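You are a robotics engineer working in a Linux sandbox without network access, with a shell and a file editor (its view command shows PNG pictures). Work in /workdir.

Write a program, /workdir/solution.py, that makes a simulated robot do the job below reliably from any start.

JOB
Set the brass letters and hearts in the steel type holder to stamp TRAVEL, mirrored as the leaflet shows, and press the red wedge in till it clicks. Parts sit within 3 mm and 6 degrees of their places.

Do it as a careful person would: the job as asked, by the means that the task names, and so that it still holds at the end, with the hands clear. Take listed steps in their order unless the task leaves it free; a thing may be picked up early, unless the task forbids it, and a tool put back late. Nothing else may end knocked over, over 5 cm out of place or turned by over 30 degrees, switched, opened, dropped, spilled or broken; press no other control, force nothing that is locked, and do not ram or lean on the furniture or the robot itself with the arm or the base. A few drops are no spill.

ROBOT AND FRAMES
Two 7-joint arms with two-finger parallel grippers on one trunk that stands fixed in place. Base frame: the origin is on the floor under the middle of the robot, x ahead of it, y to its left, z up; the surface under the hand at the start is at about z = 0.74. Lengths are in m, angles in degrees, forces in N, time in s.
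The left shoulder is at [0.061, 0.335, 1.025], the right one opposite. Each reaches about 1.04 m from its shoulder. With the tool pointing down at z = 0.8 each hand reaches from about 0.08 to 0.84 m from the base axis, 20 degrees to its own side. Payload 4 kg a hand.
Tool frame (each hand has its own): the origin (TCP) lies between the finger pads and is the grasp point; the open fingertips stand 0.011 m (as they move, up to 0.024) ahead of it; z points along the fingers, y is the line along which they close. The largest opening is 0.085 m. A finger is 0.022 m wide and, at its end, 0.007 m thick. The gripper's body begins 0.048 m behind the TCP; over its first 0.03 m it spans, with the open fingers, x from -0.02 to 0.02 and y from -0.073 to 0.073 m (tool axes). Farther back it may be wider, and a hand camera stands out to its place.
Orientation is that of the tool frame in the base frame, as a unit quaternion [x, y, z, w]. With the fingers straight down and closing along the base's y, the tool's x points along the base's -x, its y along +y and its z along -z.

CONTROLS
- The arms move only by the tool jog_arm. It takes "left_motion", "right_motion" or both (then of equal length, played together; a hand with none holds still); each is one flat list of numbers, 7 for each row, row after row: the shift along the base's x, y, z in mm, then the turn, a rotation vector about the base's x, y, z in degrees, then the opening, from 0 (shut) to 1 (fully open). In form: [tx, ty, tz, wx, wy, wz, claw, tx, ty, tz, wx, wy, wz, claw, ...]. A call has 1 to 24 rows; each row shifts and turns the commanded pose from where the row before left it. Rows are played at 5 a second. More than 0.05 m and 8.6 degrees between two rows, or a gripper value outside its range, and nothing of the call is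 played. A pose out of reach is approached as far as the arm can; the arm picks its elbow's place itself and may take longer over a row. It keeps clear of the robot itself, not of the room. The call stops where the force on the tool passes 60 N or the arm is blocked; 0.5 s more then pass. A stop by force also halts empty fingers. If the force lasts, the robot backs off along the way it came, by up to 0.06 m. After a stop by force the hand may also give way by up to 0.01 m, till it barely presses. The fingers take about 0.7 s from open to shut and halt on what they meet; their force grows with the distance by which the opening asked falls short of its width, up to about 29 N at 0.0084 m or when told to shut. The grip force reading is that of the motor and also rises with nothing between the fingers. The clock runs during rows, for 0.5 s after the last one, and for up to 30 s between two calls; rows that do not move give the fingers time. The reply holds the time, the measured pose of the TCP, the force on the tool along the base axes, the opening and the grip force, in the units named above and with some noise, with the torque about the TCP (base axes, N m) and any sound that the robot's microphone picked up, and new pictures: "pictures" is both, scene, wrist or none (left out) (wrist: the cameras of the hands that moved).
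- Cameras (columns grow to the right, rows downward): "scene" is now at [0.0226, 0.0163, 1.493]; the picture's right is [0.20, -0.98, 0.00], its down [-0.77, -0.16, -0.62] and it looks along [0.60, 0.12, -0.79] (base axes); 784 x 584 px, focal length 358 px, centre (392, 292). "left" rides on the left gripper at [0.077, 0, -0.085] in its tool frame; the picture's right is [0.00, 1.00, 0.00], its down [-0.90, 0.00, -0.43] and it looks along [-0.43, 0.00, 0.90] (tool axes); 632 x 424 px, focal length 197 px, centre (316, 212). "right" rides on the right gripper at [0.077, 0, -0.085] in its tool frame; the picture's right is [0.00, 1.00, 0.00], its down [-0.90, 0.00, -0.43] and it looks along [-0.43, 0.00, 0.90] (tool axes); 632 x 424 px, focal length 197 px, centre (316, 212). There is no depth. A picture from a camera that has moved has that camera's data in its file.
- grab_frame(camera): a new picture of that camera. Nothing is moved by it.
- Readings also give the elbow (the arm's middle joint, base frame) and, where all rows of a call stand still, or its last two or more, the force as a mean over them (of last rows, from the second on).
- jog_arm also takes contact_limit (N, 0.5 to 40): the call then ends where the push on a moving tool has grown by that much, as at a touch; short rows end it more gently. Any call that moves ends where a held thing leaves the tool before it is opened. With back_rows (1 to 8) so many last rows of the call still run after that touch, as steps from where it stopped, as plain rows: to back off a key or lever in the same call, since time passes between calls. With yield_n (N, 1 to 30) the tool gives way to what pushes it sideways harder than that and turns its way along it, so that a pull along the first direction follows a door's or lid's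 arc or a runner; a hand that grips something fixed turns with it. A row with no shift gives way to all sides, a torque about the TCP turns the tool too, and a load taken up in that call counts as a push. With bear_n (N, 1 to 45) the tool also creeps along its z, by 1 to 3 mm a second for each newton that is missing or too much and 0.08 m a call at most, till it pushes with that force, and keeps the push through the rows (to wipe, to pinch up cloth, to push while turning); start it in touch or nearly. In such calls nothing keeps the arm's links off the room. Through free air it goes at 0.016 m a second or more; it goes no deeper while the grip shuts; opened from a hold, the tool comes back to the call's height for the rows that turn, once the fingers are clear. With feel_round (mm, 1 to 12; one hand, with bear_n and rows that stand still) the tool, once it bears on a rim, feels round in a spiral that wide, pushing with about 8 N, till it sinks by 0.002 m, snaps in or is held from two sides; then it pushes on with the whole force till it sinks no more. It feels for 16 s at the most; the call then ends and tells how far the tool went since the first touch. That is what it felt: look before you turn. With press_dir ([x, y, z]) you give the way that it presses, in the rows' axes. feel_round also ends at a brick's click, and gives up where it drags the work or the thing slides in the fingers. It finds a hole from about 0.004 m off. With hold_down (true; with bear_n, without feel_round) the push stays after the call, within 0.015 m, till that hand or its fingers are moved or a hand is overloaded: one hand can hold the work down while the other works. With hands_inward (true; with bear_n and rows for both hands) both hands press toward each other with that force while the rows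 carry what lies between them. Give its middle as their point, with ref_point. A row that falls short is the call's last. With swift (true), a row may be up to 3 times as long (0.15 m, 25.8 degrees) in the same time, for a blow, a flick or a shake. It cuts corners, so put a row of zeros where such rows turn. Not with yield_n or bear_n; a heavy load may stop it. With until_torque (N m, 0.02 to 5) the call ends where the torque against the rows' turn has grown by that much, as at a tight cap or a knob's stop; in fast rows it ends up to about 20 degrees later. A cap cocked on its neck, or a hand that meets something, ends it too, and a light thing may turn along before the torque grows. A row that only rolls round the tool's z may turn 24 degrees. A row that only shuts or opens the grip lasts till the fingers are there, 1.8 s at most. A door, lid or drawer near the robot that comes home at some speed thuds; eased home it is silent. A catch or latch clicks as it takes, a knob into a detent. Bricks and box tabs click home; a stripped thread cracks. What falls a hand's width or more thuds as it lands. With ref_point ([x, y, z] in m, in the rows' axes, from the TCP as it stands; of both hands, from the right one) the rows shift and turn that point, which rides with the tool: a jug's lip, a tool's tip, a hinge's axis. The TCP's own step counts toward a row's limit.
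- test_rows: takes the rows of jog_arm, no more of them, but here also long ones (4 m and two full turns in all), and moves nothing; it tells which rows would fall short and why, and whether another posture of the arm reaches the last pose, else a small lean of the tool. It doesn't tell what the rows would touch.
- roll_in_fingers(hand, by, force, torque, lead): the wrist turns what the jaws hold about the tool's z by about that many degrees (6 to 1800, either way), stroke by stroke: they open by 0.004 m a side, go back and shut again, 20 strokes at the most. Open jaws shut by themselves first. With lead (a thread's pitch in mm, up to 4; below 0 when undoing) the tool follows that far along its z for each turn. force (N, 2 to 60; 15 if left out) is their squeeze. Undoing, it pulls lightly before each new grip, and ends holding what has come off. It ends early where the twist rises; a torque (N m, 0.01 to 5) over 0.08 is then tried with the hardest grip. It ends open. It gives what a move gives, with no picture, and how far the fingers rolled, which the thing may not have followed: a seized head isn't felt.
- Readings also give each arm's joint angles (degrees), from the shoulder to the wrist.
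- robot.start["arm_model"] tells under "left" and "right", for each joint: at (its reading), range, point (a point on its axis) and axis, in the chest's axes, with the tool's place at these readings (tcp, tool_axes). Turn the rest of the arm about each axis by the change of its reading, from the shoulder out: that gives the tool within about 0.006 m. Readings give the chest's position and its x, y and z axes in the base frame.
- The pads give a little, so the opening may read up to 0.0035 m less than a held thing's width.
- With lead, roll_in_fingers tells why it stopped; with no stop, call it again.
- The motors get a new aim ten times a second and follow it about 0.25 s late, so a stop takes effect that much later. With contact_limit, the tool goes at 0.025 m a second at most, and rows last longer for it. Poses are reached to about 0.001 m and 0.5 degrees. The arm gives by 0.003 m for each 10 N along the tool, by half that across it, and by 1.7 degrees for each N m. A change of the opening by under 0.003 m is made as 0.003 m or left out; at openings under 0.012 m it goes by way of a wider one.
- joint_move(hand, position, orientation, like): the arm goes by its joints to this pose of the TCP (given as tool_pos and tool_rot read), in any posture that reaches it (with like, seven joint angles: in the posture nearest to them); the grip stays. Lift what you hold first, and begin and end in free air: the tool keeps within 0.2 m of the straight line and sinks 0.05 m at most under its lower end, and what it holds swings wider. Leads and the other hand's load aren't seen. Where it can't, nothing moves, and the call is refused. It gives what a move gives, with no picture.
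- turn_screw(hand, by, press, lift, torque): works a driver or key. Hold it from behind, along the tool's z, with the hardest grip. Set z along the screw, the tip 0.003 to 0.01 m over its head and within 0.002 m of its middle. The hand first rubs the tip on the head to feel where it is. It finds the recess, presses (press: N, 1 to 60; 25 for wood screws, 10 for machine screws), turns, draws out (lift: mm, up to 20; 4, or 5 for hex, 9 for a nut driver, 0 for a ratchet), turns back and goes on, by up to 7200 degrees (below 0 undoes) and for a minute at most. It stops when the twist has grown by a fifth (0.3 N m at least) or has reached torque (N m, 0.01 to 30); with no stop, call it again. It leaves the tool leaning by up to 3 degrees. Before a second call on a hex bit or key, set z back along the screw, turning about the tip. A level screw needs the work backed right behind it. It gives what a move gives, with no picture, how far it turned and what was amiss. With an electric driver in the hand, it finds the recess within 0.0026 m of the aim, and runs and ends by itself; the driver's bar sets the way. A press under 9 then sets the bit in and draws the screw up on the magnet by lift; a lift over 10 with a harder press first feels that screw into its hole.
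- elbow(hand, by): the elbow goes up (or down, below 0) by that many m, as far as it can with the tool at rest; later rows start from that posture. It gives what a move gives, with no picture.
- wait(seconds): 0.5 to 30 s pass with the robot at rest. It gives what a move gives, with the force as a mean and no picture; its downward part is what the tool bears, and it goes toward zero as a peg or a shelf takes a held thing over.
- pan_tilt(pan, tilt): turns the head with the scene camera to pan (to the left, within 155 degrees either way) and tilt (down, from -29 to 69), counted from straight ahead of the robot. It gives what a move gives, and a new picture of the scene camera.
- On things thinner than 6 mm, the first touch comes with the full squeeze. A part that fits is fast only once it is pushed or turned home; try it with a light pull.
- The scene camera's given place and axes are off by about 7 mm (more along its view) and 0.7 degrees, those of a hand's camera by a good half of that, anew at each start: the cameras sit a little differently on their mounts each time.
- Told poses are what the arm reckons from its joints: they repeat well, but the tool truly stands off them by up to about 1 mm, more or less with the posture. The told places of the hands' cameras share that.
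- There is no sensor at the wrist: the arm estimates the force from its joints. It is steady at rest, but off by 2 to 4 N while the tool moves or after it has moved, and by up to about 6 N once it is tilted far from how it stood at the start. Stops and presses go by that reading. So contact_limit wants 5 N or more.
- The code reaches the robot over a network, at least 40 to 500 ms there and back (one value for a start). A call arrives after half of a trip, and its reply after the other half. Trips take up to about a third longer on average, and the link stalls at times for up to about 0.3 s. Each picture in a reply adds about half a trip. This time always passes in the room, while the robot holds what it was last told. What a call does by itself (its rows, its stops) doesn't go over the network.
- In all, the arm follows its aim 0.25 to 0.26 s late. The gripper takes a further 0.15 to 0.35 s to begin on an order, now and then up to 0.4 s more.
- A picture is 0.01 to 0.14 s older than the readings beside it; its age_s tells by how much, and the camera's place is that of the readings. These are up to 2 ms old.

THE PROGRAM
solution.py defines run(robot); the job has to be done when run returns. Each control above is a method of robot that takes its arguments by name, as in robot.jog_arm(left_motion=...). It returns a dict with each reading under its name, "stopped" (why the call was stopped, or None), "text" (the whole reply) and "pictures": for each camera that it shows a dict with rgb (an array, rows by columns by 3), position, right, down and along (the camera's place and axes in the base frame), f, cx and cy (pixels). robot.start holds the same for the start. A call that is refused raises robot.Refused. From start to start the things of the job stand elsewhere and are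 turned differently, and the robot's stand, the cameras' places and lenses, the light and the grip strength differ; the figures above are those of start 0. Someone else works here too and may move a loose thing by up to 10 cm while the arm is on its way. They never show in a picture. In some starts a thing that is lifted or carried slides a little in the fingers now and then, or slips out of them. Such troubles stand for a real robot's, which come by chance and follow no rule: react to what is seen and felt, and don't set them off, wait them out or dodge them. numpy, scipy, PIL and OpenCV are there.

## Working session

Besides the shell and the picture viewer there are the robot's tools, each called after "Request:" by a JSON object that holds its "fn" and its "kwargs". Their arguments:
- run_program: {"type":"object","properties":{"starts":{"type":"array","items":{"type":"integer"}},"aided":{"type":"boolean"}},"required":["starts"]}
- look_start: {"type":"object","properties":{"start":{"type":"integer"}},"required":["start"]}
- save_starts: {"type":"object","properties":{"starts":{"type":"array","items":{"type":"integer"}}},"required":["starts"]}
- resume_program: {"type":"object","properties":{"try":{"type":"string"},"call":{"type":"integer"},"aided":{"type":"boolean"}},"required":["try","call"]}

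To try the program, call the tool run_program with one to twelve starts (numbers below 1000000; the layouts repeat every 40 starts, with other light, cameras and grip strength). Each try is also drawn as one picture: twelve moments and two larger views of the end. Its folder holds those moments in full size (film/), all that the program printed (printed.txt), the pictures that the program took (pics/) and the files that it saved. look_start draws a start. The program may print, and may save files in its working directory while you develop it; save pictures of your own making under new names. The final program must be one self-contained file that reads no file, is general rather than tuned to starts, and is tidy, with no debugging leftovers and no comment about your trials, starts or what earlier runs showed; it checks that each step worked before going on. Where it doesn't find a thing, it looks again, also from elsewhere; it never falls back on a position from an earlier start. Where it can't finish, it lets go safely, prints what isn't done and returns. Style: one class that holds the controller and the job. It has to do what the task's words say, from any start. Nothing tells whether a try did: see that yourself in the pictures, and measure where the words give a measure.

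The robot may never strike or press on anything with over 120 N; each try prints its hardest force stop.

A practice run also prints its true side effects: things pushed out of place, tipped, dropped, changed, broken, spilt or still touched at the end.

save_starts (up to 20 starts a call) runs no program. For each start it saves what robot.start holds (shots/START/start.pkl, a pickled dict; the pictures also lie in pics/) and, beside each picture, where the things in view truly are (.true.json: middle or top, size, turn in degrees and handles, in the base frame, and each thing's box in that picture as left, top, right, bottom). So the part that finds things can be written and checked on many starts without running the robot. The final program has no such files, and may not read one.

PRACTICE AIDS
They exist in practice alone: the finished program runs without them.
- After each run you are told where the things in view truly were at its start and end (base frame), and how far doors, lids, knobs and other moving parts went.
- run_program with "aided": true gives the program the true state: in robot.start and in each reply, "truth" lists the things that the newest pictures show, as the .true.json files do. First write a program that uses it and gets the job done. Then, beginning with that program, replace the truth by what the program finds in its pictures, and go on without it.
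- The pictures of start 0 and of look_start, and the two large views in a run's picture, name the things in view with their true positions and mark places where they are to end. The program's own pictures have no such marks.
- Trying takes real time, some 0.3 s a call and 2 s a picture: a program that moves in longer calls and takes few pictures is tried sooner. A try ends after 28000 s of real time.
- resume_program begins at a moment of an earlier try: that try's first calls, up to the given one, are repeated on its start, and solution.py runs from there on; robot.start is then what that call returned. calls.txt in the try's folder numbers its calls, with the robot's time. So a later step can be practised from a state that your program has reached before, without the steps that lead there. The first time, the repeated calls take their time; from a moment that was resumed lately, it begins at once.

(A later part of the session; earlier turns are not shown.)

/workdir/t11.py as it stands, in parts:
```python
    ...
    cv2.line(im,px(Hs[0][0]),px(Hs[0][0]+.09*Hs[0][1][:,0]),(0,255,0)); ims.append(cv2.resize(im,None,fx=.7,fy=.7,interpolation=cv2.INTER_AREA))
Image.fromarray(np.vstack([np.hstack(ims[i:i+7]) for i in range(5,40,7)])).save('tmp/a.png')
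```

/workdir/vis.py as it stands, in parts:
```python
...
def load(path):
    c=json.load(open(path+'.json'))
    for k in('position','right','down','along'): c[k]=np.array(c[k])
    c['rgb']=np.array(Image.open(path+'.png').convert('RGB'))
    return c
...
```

```bash
cd /workdir; cut -c1-200 runs/013_start43/log.txt | sed 's/np.float64//g' | head -170
```

```text
   6.1   pic 0 scene ['survey', 'find_holder', '<module>']
  11.4   pic 1 right ['view_holder', 'find_holder']
  11.4   holder q 0.112 moved [-7.  19.6] 4.9 ('err', [-5.8, 4.2], (-0.1))
  20.1 table 0.74 0.7401
  22.7   pic 2 right ['look_at', 'calibrate', 'ready']
  31.9   pic 3 right ['look_at', 'calibrate', 'ready']
  36.2   pic 4 right ['look_at', 'calibrate', 'ready']
  40.6   pic 5 right ['look_at', 'calibrate', 'ready']
  40.6 mount right True 7 [-0.37 -6.14  7.56 -0.28  0.04 -0.04]
  45.5   pic 6 right ['view_holder', 'read_line']
  45.5   holder q 0.163 moved [ 5.7 -3.4] 0.3 ('err', [-0.1, 0.7], (0.1))
  50.9   pic 7 right ['look_at', 'confirm']
  50.9 PLAN heart right insert [ 0.609 -0.232  0.752] cost 0.0 yaw -108 lean 0 open 35 match 0.98 ('err', [0.5, -0.4, -0.5], (0.0), 'tilt', 0) cpu 4
  66.0   pic 8 right ['insert']
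  66.0   seat (array([0.4, 1. , 1.1]), array([ 0. ,  0.8, -0. ]))
  66.0   holder q 0.169 moved [-0.2  0.5] 0.2 ('err', [-0.3, 1.1], (0.3))
  75.1   down [ 3.2 -0.4  0.1] [ 0.8 -1.   0.2] None
  77.1   slid [-0.3 -0.9  0. ] [ 0.5 -2.  -0.5] None
  84.2   pic 9 right ['view_holder', 'read_line']
  84.2   holder q 0.168 moved [-0.8 -0.3] 0.0 ('err', [-1.0, 0.8], (0.3))
  84.2 LINE 1 heart(0.9,-0.0,0)
  94.2   pic 10 left ['look_at', 'calibrate', 'ready', 'confirm']
  98.7   pic 11 left ['look_at', 'calibrate', 'ready', 'confirm']
 103.3   pic 12 left ['look_at', 'calibrate', 'ready', 'confirm']
 107.3   pic 13 left ['look_at', 'calibrate', 'ready', 'confirm']
 107.3 mount left True 14 [ 2.49 -1.29  5.51  0.07  0.07 -0.08]
 117.0   pic 14 left ['look_at', 'confirm']
 117.0 PLAN L left insert [0.62  0.151 0.752] cost 0.0 yaw 124 lean 0 open 35 match 0.99 ('err', [0.2, -0.2, -0.5], (-0.8), 'tilt', 0) cpu 8
 134.3   pic 15 left ['insert']
 134.3   seat (array([-2.7, -0.9,  4.2]), array([-0. , -7.2,  0. ]))
 134.3   holder q 0.151 moved [ 1.  -1.5] -0.7 ('err', [-0.0, -0.2], (-0.4))
 139.8   down [3.5 0.1 2.6] [-0.5  1.4  6.4] None
 141.9   slid [0.4 0.5 2.9] [-0.4 -1.6  5.5] None
 149.3   pic 16 left ['view_holder', 'read_line']
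 149.3   holder q 0.184 moved [0.3 0.4] -0.6 ('err', [0.3, 0.6], (-1.0))
 149.3 LINE 2 heart(-0.5,-0.6,0) L(0.5,-0.3,-1)
 154.0   pic 17 left ['look_at', 'confirm']
 154.0 PLAN E left insert [ 0.461 -0.14   0.752] cost 0.0 yaw -89 lean 0 open 35 match 0.98 ('err', [-0.4, -0.5, -0.5], (-1.3), 'tilt', 0) cpu 9
 172.5   pic 18 left ['insert']
 172.5   seat (array([-1.9, -0.9,  1.1]), array([-0., -5.,  0.]))
 172.5   holder q 0.153 moved [-0.5 -0.5] 0.6 ('err', [-0.2, -0.4], (-0.4))
 177.8   down [2.9 0.3 0.1] [1.4 1.4 1.4] None
 179.6   slid [-0.   0.4  0. ] [1.3 0.1 1.4] None
 186.7   pic 19 left ['view_holder', 'read_line']
 186.7   holder q 0.184 moved [0.8 0.2] -0.0 ('err', [0.5, -0.1], (-0.4))
 186.7 LINE 3 heart(-0.7,0.3,0) L(-0.5,0.4,-1) E(-0.5,-0.0,-1)
 191.5   pic 20 left ['look_at', 'confirm']
 191.5 PLAN V left insert [0.653 0.235 0.752] cost 0.3 yaw -95 lean 0 open 35 match 0.99 ('err', [-0.0, 0.2, -0.5], (-0.8), 'tilt', 0) cpu 10
 205.7   pic 21 left ['insert']
 205.7   seat (array([-2.2, -1. ,  2.7]), array([ 0. , -2.8, -0. ]))
 205.7   holder q 0.154 moved [-0.7 -0.3] -0.0 ('err', [-0.2, -0.4], (-0.4))
 214.7   down [2.8 0.4 0.4] [4.5 0.7 1.7] None
 216.6   slid [-0.1  0.   0.5] [ 4.4 -0.2 -0.9] None
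 223.4   pic 22 left ['view_holder', 'read_line']
 223.4   holder q 0.179 moved [0.3 0.2] -0.1 ('err', [0.1, -0.1], (-0.5))
 223.4 LINE 4 heart(-0.4,0.2,0) L(-0.4,0.4,-0) E(-0.4,-0.1,-1) V(-0.5,-0.3,-0)
 226.8   pic 23 left ['look_at', 'find']
 231.8   pic 24 left ['look_at', 'confirm']
 231.8 PLAN A left insert [0.672 0.003 0.752] cost 0.2 yaw 68 lean 0 open 35 match 0.98 ('err', [-0.0, 0.0, -0.5], (0.2), 'tilt', 0) cpu 12
 250.5   !! play left False stopped in row 20 (left hand): the held thing left the tool; the commanded pose is now the measured one  [30.3 33.2  0. ] [40.8, 61.6, 8.7, 45.3, -8.0, 73.5, -69.9] 0.0
 253.2   pic 25 left ['insert']
 260.8   pic 26 left ['view_holder', 'read_line']
 260.8   holder q 0.179 moved [0.3 0.7] -0.1 ('err', [0.4, 0.6], (-0.6))
 260.8 LINE 4 heart(-0.7,-0.0,0) L(-0.6,0.1,-1) E(-0.6,-0.3,-1) V(-0.7,-0.5,-0)
 270.2   pic 27 right ['look_at', 'find']
 273.1   pic 28 right ['look_at', 'find']
 287.9   pic 29 left ['look_at', 'find']
 297.7   pic 30 left ['look_at', 'find']
 305.1   pic 31 right ['look_at', 'find']
 308.9   pic 32 right ['look_at', 'find']
 316.4   pic 33 scene ['survey', 'find']
 320.7   pic 34 right ['look_at', 'inspect', 'find']
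 323.6   pic 35 right ['look_at', 'find']
 336.4   pic 36 left ['look_at', 'find']
 344.9   pic 37 right ['look_at', 'find']
 355.9   pic 38 right ['look_at', 'find']
 364.6   pic 39 scene ['survey', 'find']
 369.8   pic 40 right ['look_at', 'inspect', 'find']
 372.8   pic 41 right ['look_at', 'find']
 379.1   pic 42 right ['look_at', 'find']
 384.8   pic 43 right ['look_at', 'find']
 389.8   !! play right False None  [-3.4  3.2  4.2] [-41.6, 81.5, -90.5, 45.9, 84.0, 96.2, 175.4] 0.04
 392.6   pic 44 right ['look_at', 'find']
 395.3   pic 45 right ['look_at', 'find']
 398.1   pic 46 right ['look_at', 'find']
 400.6   pic 47 right ['look_at', 'inspect', 'find']
 405.0   pic 48 right ['look_at', 'inspect', 'find']
 408.5   pic 49 right ['look_at', 'inspect', 'find']
 411.1   pic 50 right ['look_at', 'inspect', 'find']
 415.1   pic 51 right ['look_at', 'inspect', 'find']
 418.3   pic 52 right ['look_at', 'find']
 420.8   pic 53 right ['look_at', 'inspect', 'find']
 430.0   pic 54 right ['look_at', 'inspect', 'find']
 437.5   pic 55 right ['look_at', 'inspect', 'find']
 445.4   pic 56 right ['look_at', 'inspect', 'find']
 448.0   pic 57 right ['look_at', 'inspect', 'find']
 453.3   pic 58 right ['look_at', 'find']
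 456.5   pic 59 right ['look_at', 'inspect', 'find']
 459.9   pic 60 right ['look_at', 'inspect', 'find']
 468.3   pic 61 right ['look_at', 'inspect', 'find']
 472.3   pic 62 right ['look_at', 'inspect', 'find']
 477.9   pic 63 right ['look_at', 'inspect', 'find']
 482.9   pic 64 right ['look_at', 'find']
 489.4   pic 65 right ['look_at', 'find']
 506.3   pic 66 scene ['survey', 'find']
 511.4   pic 67 right ['look_at', 'inspect', 'find']
 514.4   pic 68 right ['look_at', 'find']
 520.8   pic 69 right ['look_at', 'find']
 525.7   pic 70 right ['look_at', 'find']
 530.8   pic 71 right ['look_at', 'find']
 540.4   pic 72 right ['look_at', 'find']
```

View /workdir/runs/013_start43/film.png

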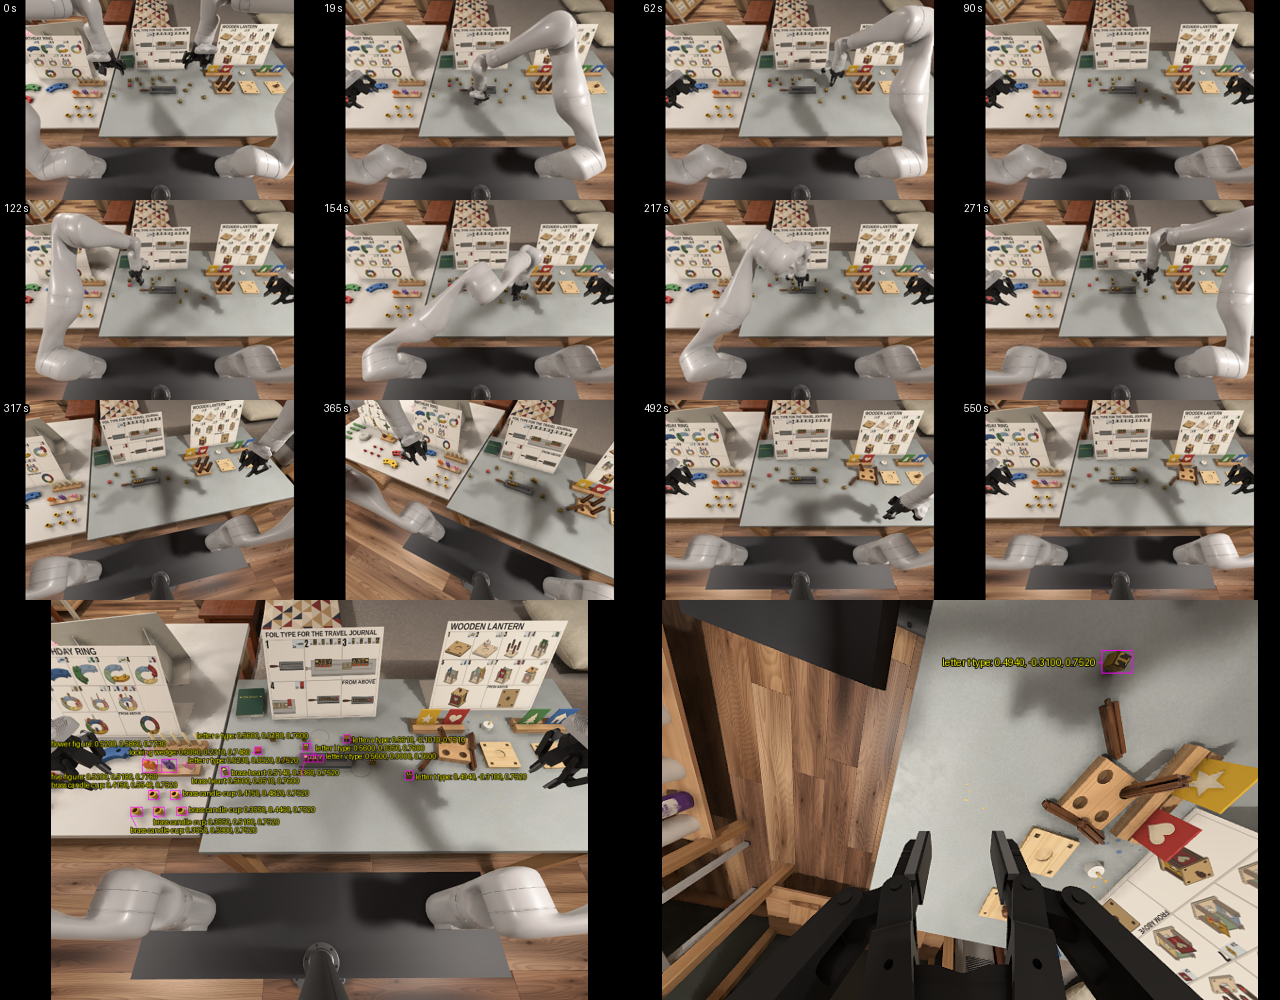

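```bash
cd /workdir; cat > sv.py <<'E'
# sv.py run crop|full ids...   : montage of logged views
import sys,pickle,numpy as np,cv2
from PIL import Image
V=pickle.load(open(f'runs/{sys.argv[1]}/views.pkl','rb')); ims=[]
for i in map(int,sys.argv[3:]):
    a=V[i]['pic']['rgb']
    if sys.argv[2]=='crop': a=cv2.resize(np.clip(a[205:315,266:366][::-1,::-1]*1.4,0,255).astype(np.uint8),None,fx=3.5,fy=3.5,interpolation=cv2.INTER_CUBIC)
    elif V[i]['camera']=='scene': a=a[80:504,76:708]
    else: a=a[::-1,::-1]
    a=a.copy(); cv2.putText(a,str(i),(4,18),0,.6,(255,0,255),2); ims.append(a)
c=min(len(ims),5 if sys.argv[2]=='crop' else 2 if len(ims)<5 else 3)
while len(ims)%c: ims.append(ims[0]*0)
Image.fromarray(np.vstack([np.hstack(ims[i:i+c]) for i in range(0,len(ims),c)])).save('tmp/a.png')
E
python sv.py 013_start43 crop 8 15 18 21 25; cp tmp/a.png tmp/b.png; python sv.py 013_start43 full 26 27 28 34; grep -n -B4 -A2 "250\.[0-9]" runs/013_start43/calls.txt | cut -c1-200
```

```text
118-118 240.7 s jog_arm
119-119 241.9 s jog_arm
120-120 244.1 s jog_arm
121-121 245.8 s jog_arm
122:122 250.5 s jog_arm
123-123 253.2 s jog_arm
124-124 253.5 s grab_frame
```

View /workdir/tmp/b.png

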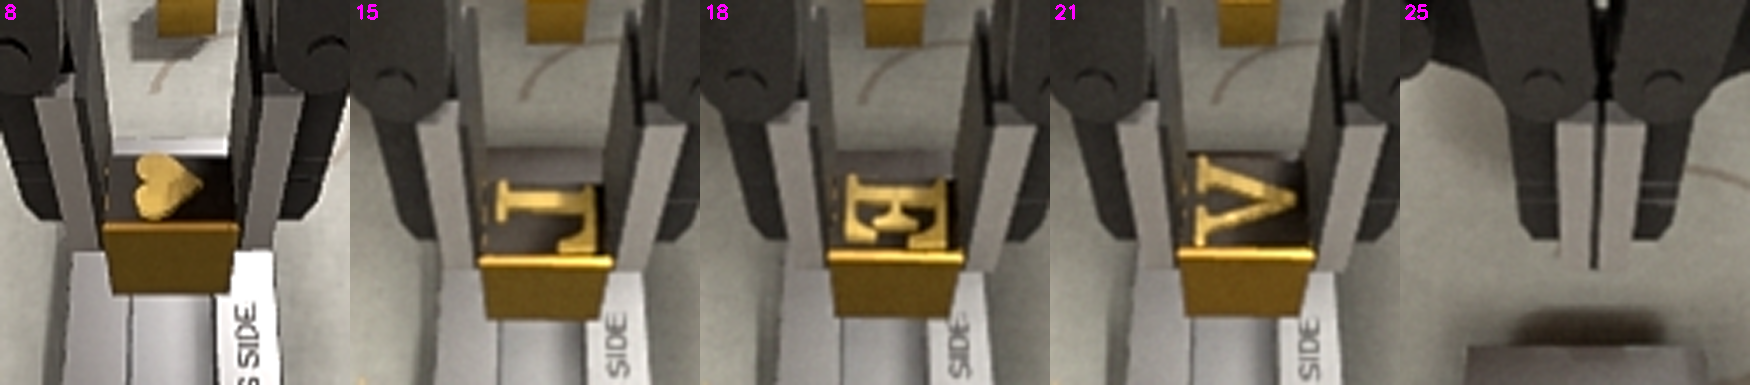

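View /workdir/tmp/a.png

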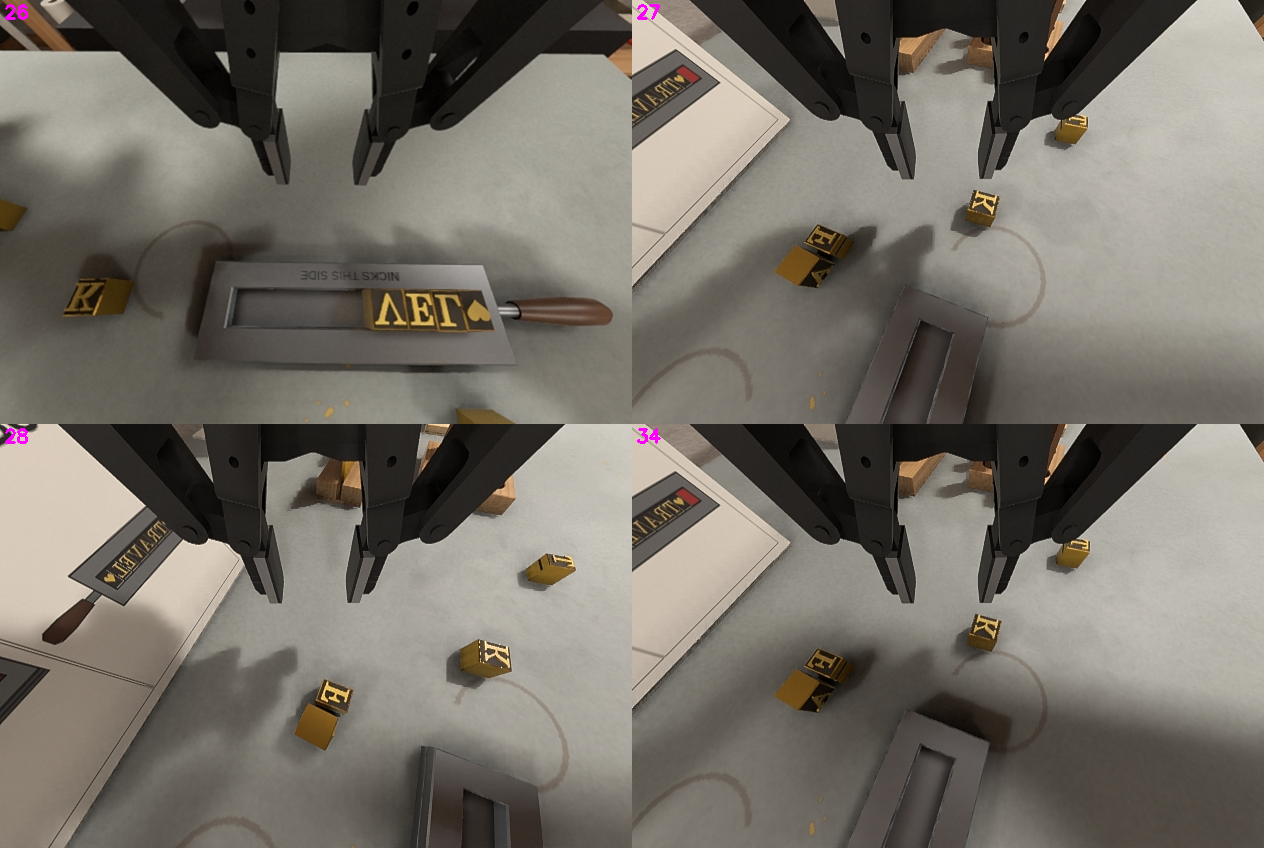

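```bash
cd /workdir; ls; wc -l src/*.py; cat src/10_head.py src/25_error.py src/30_motion.py
```

```text
base.py
base2.py
build.py
dev.py
ex1.py
ex2.py
lst.py
mkglyph.py
mont.py
pics
runs
shots
solution.py
src
start0
sv.py
t10.py
t11.py
t12.py
t2.py
t3.py
t4.py
t5.py
t6.py
t7.py
t8.py
t9.py
tmp
tpl1.py
truth.py
vis.py
   55 src/10_head.py
   34 src/20_types.py
    4 src/25_error.py
  169 src/30_motion.py
  328 src/40_vision.py
  513 src/50_plan.py
  187 src/60_job.py
 1290 total
"""Sets the brass type for TRAVEL in the steel holder and locks it with the red wedge.

Lengths are in metres and angles in degrees. A pose is a pair (position, rotation matrix) in the base frame.
A part's own axes: x along the line of type (away from the handle), y from its nick to its back, z out of its face.
The holder has the axes of a part that is set in it, and its origin on the table under the middle of the channel.
"""
import itertools
from types import SimpleNamespace

import cv2
import numpy as np
from scipy import ndimage
from scipy.optimize import least_squares, minimize
from scipy.spatial.transform import Rotation

MM = 0.001
UP = np.array([0.0, 0.0, 1.0])
CORNERS = np.array(list(itertools.product((-0.5, 0.5), repeat=3)))

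HANDS = ("left", "right")
POINTING_DOWN = np.diag([-1.0, 1.0, -1.0])
FULL_GAP = 85 * MM
FINGER_REACH = 23.5 * MM
SHUT_REACH = 24.3 * MM
FINGER_HALF_WIDTH = 11 * MM
CAMERA_MOUNT = np.array([77.0, 0.0, -85.0]) * MM
CAMERA_AXES = np.array([[0.0, -0.902, -0.431], [1.0, 0.0, 0.0], [0.0, -0.431, 0.902]])
# The hand as spheres (x, y, z, radius in mm, tool axes), mirrored in y. A finger's y counts from its pad.
FINGER = [(x, y, z, 0) for x in (-11, -5.5, 0, 5.5, 11) for y, z in ((0, 23.5), (7, 23.5), (0, 12), (9, 12))]
FINGER += [(-6, 9, -2, 8), (6, 9, -2, 8), (0, 20, -24, 16)]
PALM = [(0, 42, -52, 26), (0, 0, -90, 42), (0, 0, -150, 45), (0, 0, -230, 52), (0, 0, -310, 60), (82, 22, -97, 21)]
FREE_ROWS = 232  # the rows of a hand's picture in which the gripper never shows
BRASS = 0.2  # the levels of brassiness and redness at which a part begins
RED = 0.17
ON_A_PLANE = (9, 9, 0, 0, 0, 30)  # the slack of a part on a plane, and of one between the fingers
IN_THE_FINGERS = (5, 2, 5, 0, 10, 0)
MAP_HALF = (0.6, 0.8)
CRUISE = 85 * MM  # the height of the TCP over the table on its way
HOLDER_CLARITY = 0.1
DETOUR = 7  # the cost of setting a part down on its way

TABLE = 0.74
HOLDER_SIZE = np.array([187.5, 57.5, 18.2]) * MM
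HANDLE_SIZE = np.array([77.0, 20.0, 19.0]) * MM
CHANNEL_MOUTH = np.array([157.8, 23.8]) * MM
CHANNEL_LENGTH = 156 * MM
CHANNEL_FLOOR = 8 * MM
TYPE_DEPTH = 22 * MM
TYPE_HEIGHT = 23 * MM
WEDGE_SIZE = np.array([16.0, 22.0, 21.0]) * MM
WEDGE_TIP = 12.3 * MM
WEDGE_TAPER = 5 * MM

# The line as the leaflet shows it, from the handle's end on.
LINE = ("heart", "L", "E", "V", "A", "R", "T", "heart")


class Unfinished(Exception):
    """The job cannot be taken further."""


class TypeSetter:
    """The controller of both arms, and the job."""

    def __init__(self, robot):
        self.robot = robot
        self.state = robot.start
        self.arms = self.read_arms()
        self.aim = {hand: self.pose(hand) for hand in HANDS}
        self.gap = dict.fromkeys(HANDS, FULL_GAP)
        self.parked = set()
        self.unreached = []
        self.pressing = False
        self.clicked = False
        self.mount = {camera: np.zeros(6) for camera in HANDS + ("scene",)}
        self.calibrated = set()
        self.signs = {}
        self.stencils = self.make_stencils()
        self.table = TABLE
        self.scene = self.heights = self.holder = self.held = None
        self.parts = []
        self.count = 0

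    # ---------------------------------------------------------------- geometry

    @staticmethod
    def turn(axis, degrees):
        return Rotation.from_rotvec(np.radians(degrees) * np.asarray(axis, float)).as_matrix()

    @staticmethod
    def rotation(vector):
        return Rotation.from_rotvec(vector, degrees=True).as_matrix()

    @staticmethod
    def rotation_vector(matrix):
        return Rotation.from_matrix(matrix).as_rotvec(degrees=True)

    @staticmethod
    def unit(vector):
        return vector / max(np.linalg.norm(vector), 1e-9)

    @staticmethod
    def wrap(degrees):
        return (degrees + 180.0) % 360.0 - 180.0

    @staticmethod
    def heading(vector):
        return np.degrees(np.arctan2(vector[1], vector[0]))

    def tool_axes(self, yaw, lean=(0.0, 0.0, 0.0)):
        """The tool pointing down, turned by yaw about the vertical and then leaned by a level rotation vector."""
        return self.rotation(lean) @ self.turn(UP, yaw) @ POINTING_DOWN

    def yaw_and_lean(self, axes):
        lean = self.unit(np.cross(-UP, axes[:, 2])) * np.degrees(np.arccos(np.clip(-axes[2, 2], -1, 1)))
        return self.heading(-self.rotation(-lean) @ axes[:, 0]), lean

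    @staticmethod
    def compose(outer, inner):
        return outer[0] + outer[1] @ inner[0], outer[1] @ inner[1]

    @staticmethod
    def relative(frame, pose):
        return (pose[0] - frame[0]) @ frame[1], frame[1].T @ pose[1]

    @staticmethod
    def angle_between(axes, others):
        return np.degrees(np.arccos(np.clip((np.sum(axes * others) - 1) / 2, -1, 1)))

    @staticmethod
    def apart(point, other):
        """The distance between two points as seen from above."""
        return np.hypot(*(point - other)[:2])

    # ---------------------------------------------------------------- arms

    def read_arms(self):
        """Shoulder, link lengths and the sense of the last joint of each arm."""
        arms = {}
        for hand in HANDS:
            model = self.state["arm_model"][hand]
            shoulder, elbow, wrist = (np.array(model["point"][joint]) for joint in (1, 3, 5))
            arms[hand] = SimpleNamespace(
                shoulder=self.state["chest position"] + shoulder @ np.array(self.state["chest axes"]),
                upper=np.linalg.norm(elbow - shoulder), fore=np.linalg.norm(wrist - elbow),
                hand=np.linalg.norm(model["tcp"] - wrist),
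                sense=np.sign(np.dot(model["axis"][6], model["tool_axes"][2])))
        return arms

    def pose(self, hand):
        return np.array(self.state[f"{hand}_tool_pos"]), Rotation.from_quat(self.state[f"{hand}_tool_rot"]).as_matrix()

    def force(self, hand):
        return np.array(self.state.get(f"{hand}_mean force", self.state[f"{hand}_contact_force"]))

    def posture(self, hand, position, axes):
        """With the elbow up: the share of the arm's length in use, the wrist's bend and its roll."""
        arm = self.arms[hand]
        line = position - arm.hand * axes[:, 2] - arm.shoulder
        length = np.linalg.norm(line)
        line = line / length
        along = np.clip((length ** 2 + arm.fore ** 2 - arm.upper ** 2) / (2 * length * arm.fore), -1, 1)
        forearm = along * line - np.sqrt(1 - along ** 2) * self.unit(UP - line[2] * line)
        local = forearm @ axes
        return length / (arm.upper + arm.fore), np.degrees(np.arccos(local[2])), -arm.sense * self.heading(local)

    def wrist_roll(self, hand, pose):
        """The reading that the last joint would have at a pose."""
        change = self.posture(hand, *pose)[2] - self.posture(hand, *self.pose(hand))[2]
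        return self.wrap(self.state[f"{hand}_joint angles"][6] + change)

    def strain(self, hand, pose):
        """How awkward a pose is for the arm: 0 when easy, infinite when out of reach."""
        stretch, bend, _ = self.posture(hand, *pose)
        if not (0.38 < stretch < 0.984 and 18 < bend < 110):
            return np.inf
        failures = sum(other == hand and self.apart(position, pose[0]) < 0.05 and self.angle_between(axes, pose[1]) < 12
                       for other, (position, axes) in self.unreached)
        roll = abs(self.wrist_roll(hand, pose))
        return (max(0, stretch - 0.94) / 0.03) ** 2 + max(0, roll - 140) / 10 + 20 * failures

    def line(self, start, goal, step=45 * MM, winding=0):
        """Poses a row apart from start to goal, with so many full turns of the wrist added."""
        (yaw, lean), (goal_yaw, goal_lean) = self.yaw_and_lean(start[1]), self.yaw_and_lean(goal[1])
        spin = self.wrap(goal_yaw - yaw) + 360 * winding
        rows = max(np.linalg.norm(goal[0] - start[0]) / step, np.hypot(spin, np.linalg.norm(goal_lean - lean)) / 8.2)
        return [(start[0] + t * (goal[0] - start[0]), self.tool_axes(yaw + t * spin, lean + t * (goal_lean - lean)))
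                for t in np.linspace(0, 1, int(rows) + 2)[1:]]

    def play(self, hand, poses, gap=None, rest=0, **options):
        """Runs the hand through the poses and rests so many rows. Tells whether it arrived."""
        if gap is not None:
            self.gap[hand] = gap
        poses = list(poses) or [self.aim[hand]]
        poses += poses[-1:] * rest
        while poses:
            batch, poses = poses[:24], poses[24:]
            rows = []
            for position, axes in batch:
                rows += [*(position - self.aim[hand][0]) / MM, *self.rotation_vector(axes @ self.aim[hand][1].T),
                         min(1.0, self.gap[hand] / FULL_GAP)]
                self.aim[hand] = (position, axes)
            self.state = self.robot.jog_arm(**{f"{hand}_motion": [float(value) for value in rows]}, **options)
            self.clicked |= any(sound in self.state["text"].partition("heard")[2] for sound in ("snap", "click"))
            position, axes = self.pose(hand)
            miss, twist = position - self.aim[hand][0], self.rotation_vector(axes @ self.aim[hand][1].T)
            if self.pressing and not self.state["stopped"]:
                continue
            if self.state["stopped"] or np.linalg.norm(miss) > 4 * MM or np.linalg.norm(twist) > 2:
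                self.aim[hand] = (position, axes)
                return False
            if np.linalg.norm(miss) < 1.5 * MM or "contact_limit" not in options:
                self.aim[hand] = (self.aim[hand][0] + 0.4 * miss, self.rotation(0.3 * twist) @ self.aim[hand][1])
        return True

    def move(self, hand, pose, step=45 * MM, **options):
        return self.play(hand, self.line(self.aim[hand], pose, step), **options)

    def shift(self, hand, by, step=15 * MM, **options):
        position, axes = self.aim[hand]
        return self.move(hand, (position + by, axes), step, **options)

    def turning_line(self, hand, start, goal, roll, step):
        """The line whose winding keeps the last joint, which starts at roll, inside its range."""
        poses = self.line(start, goal, step)
        rolls = np.array([self.posture(hand, *pose)[2] for pose in [start] + poses])
        excess = round((roll + self.wrap(np.diff(rolls)).sum()) / 360)
        return self.line(start, goal, step, excess * self.arms[hand].sense) if excess else poses
```

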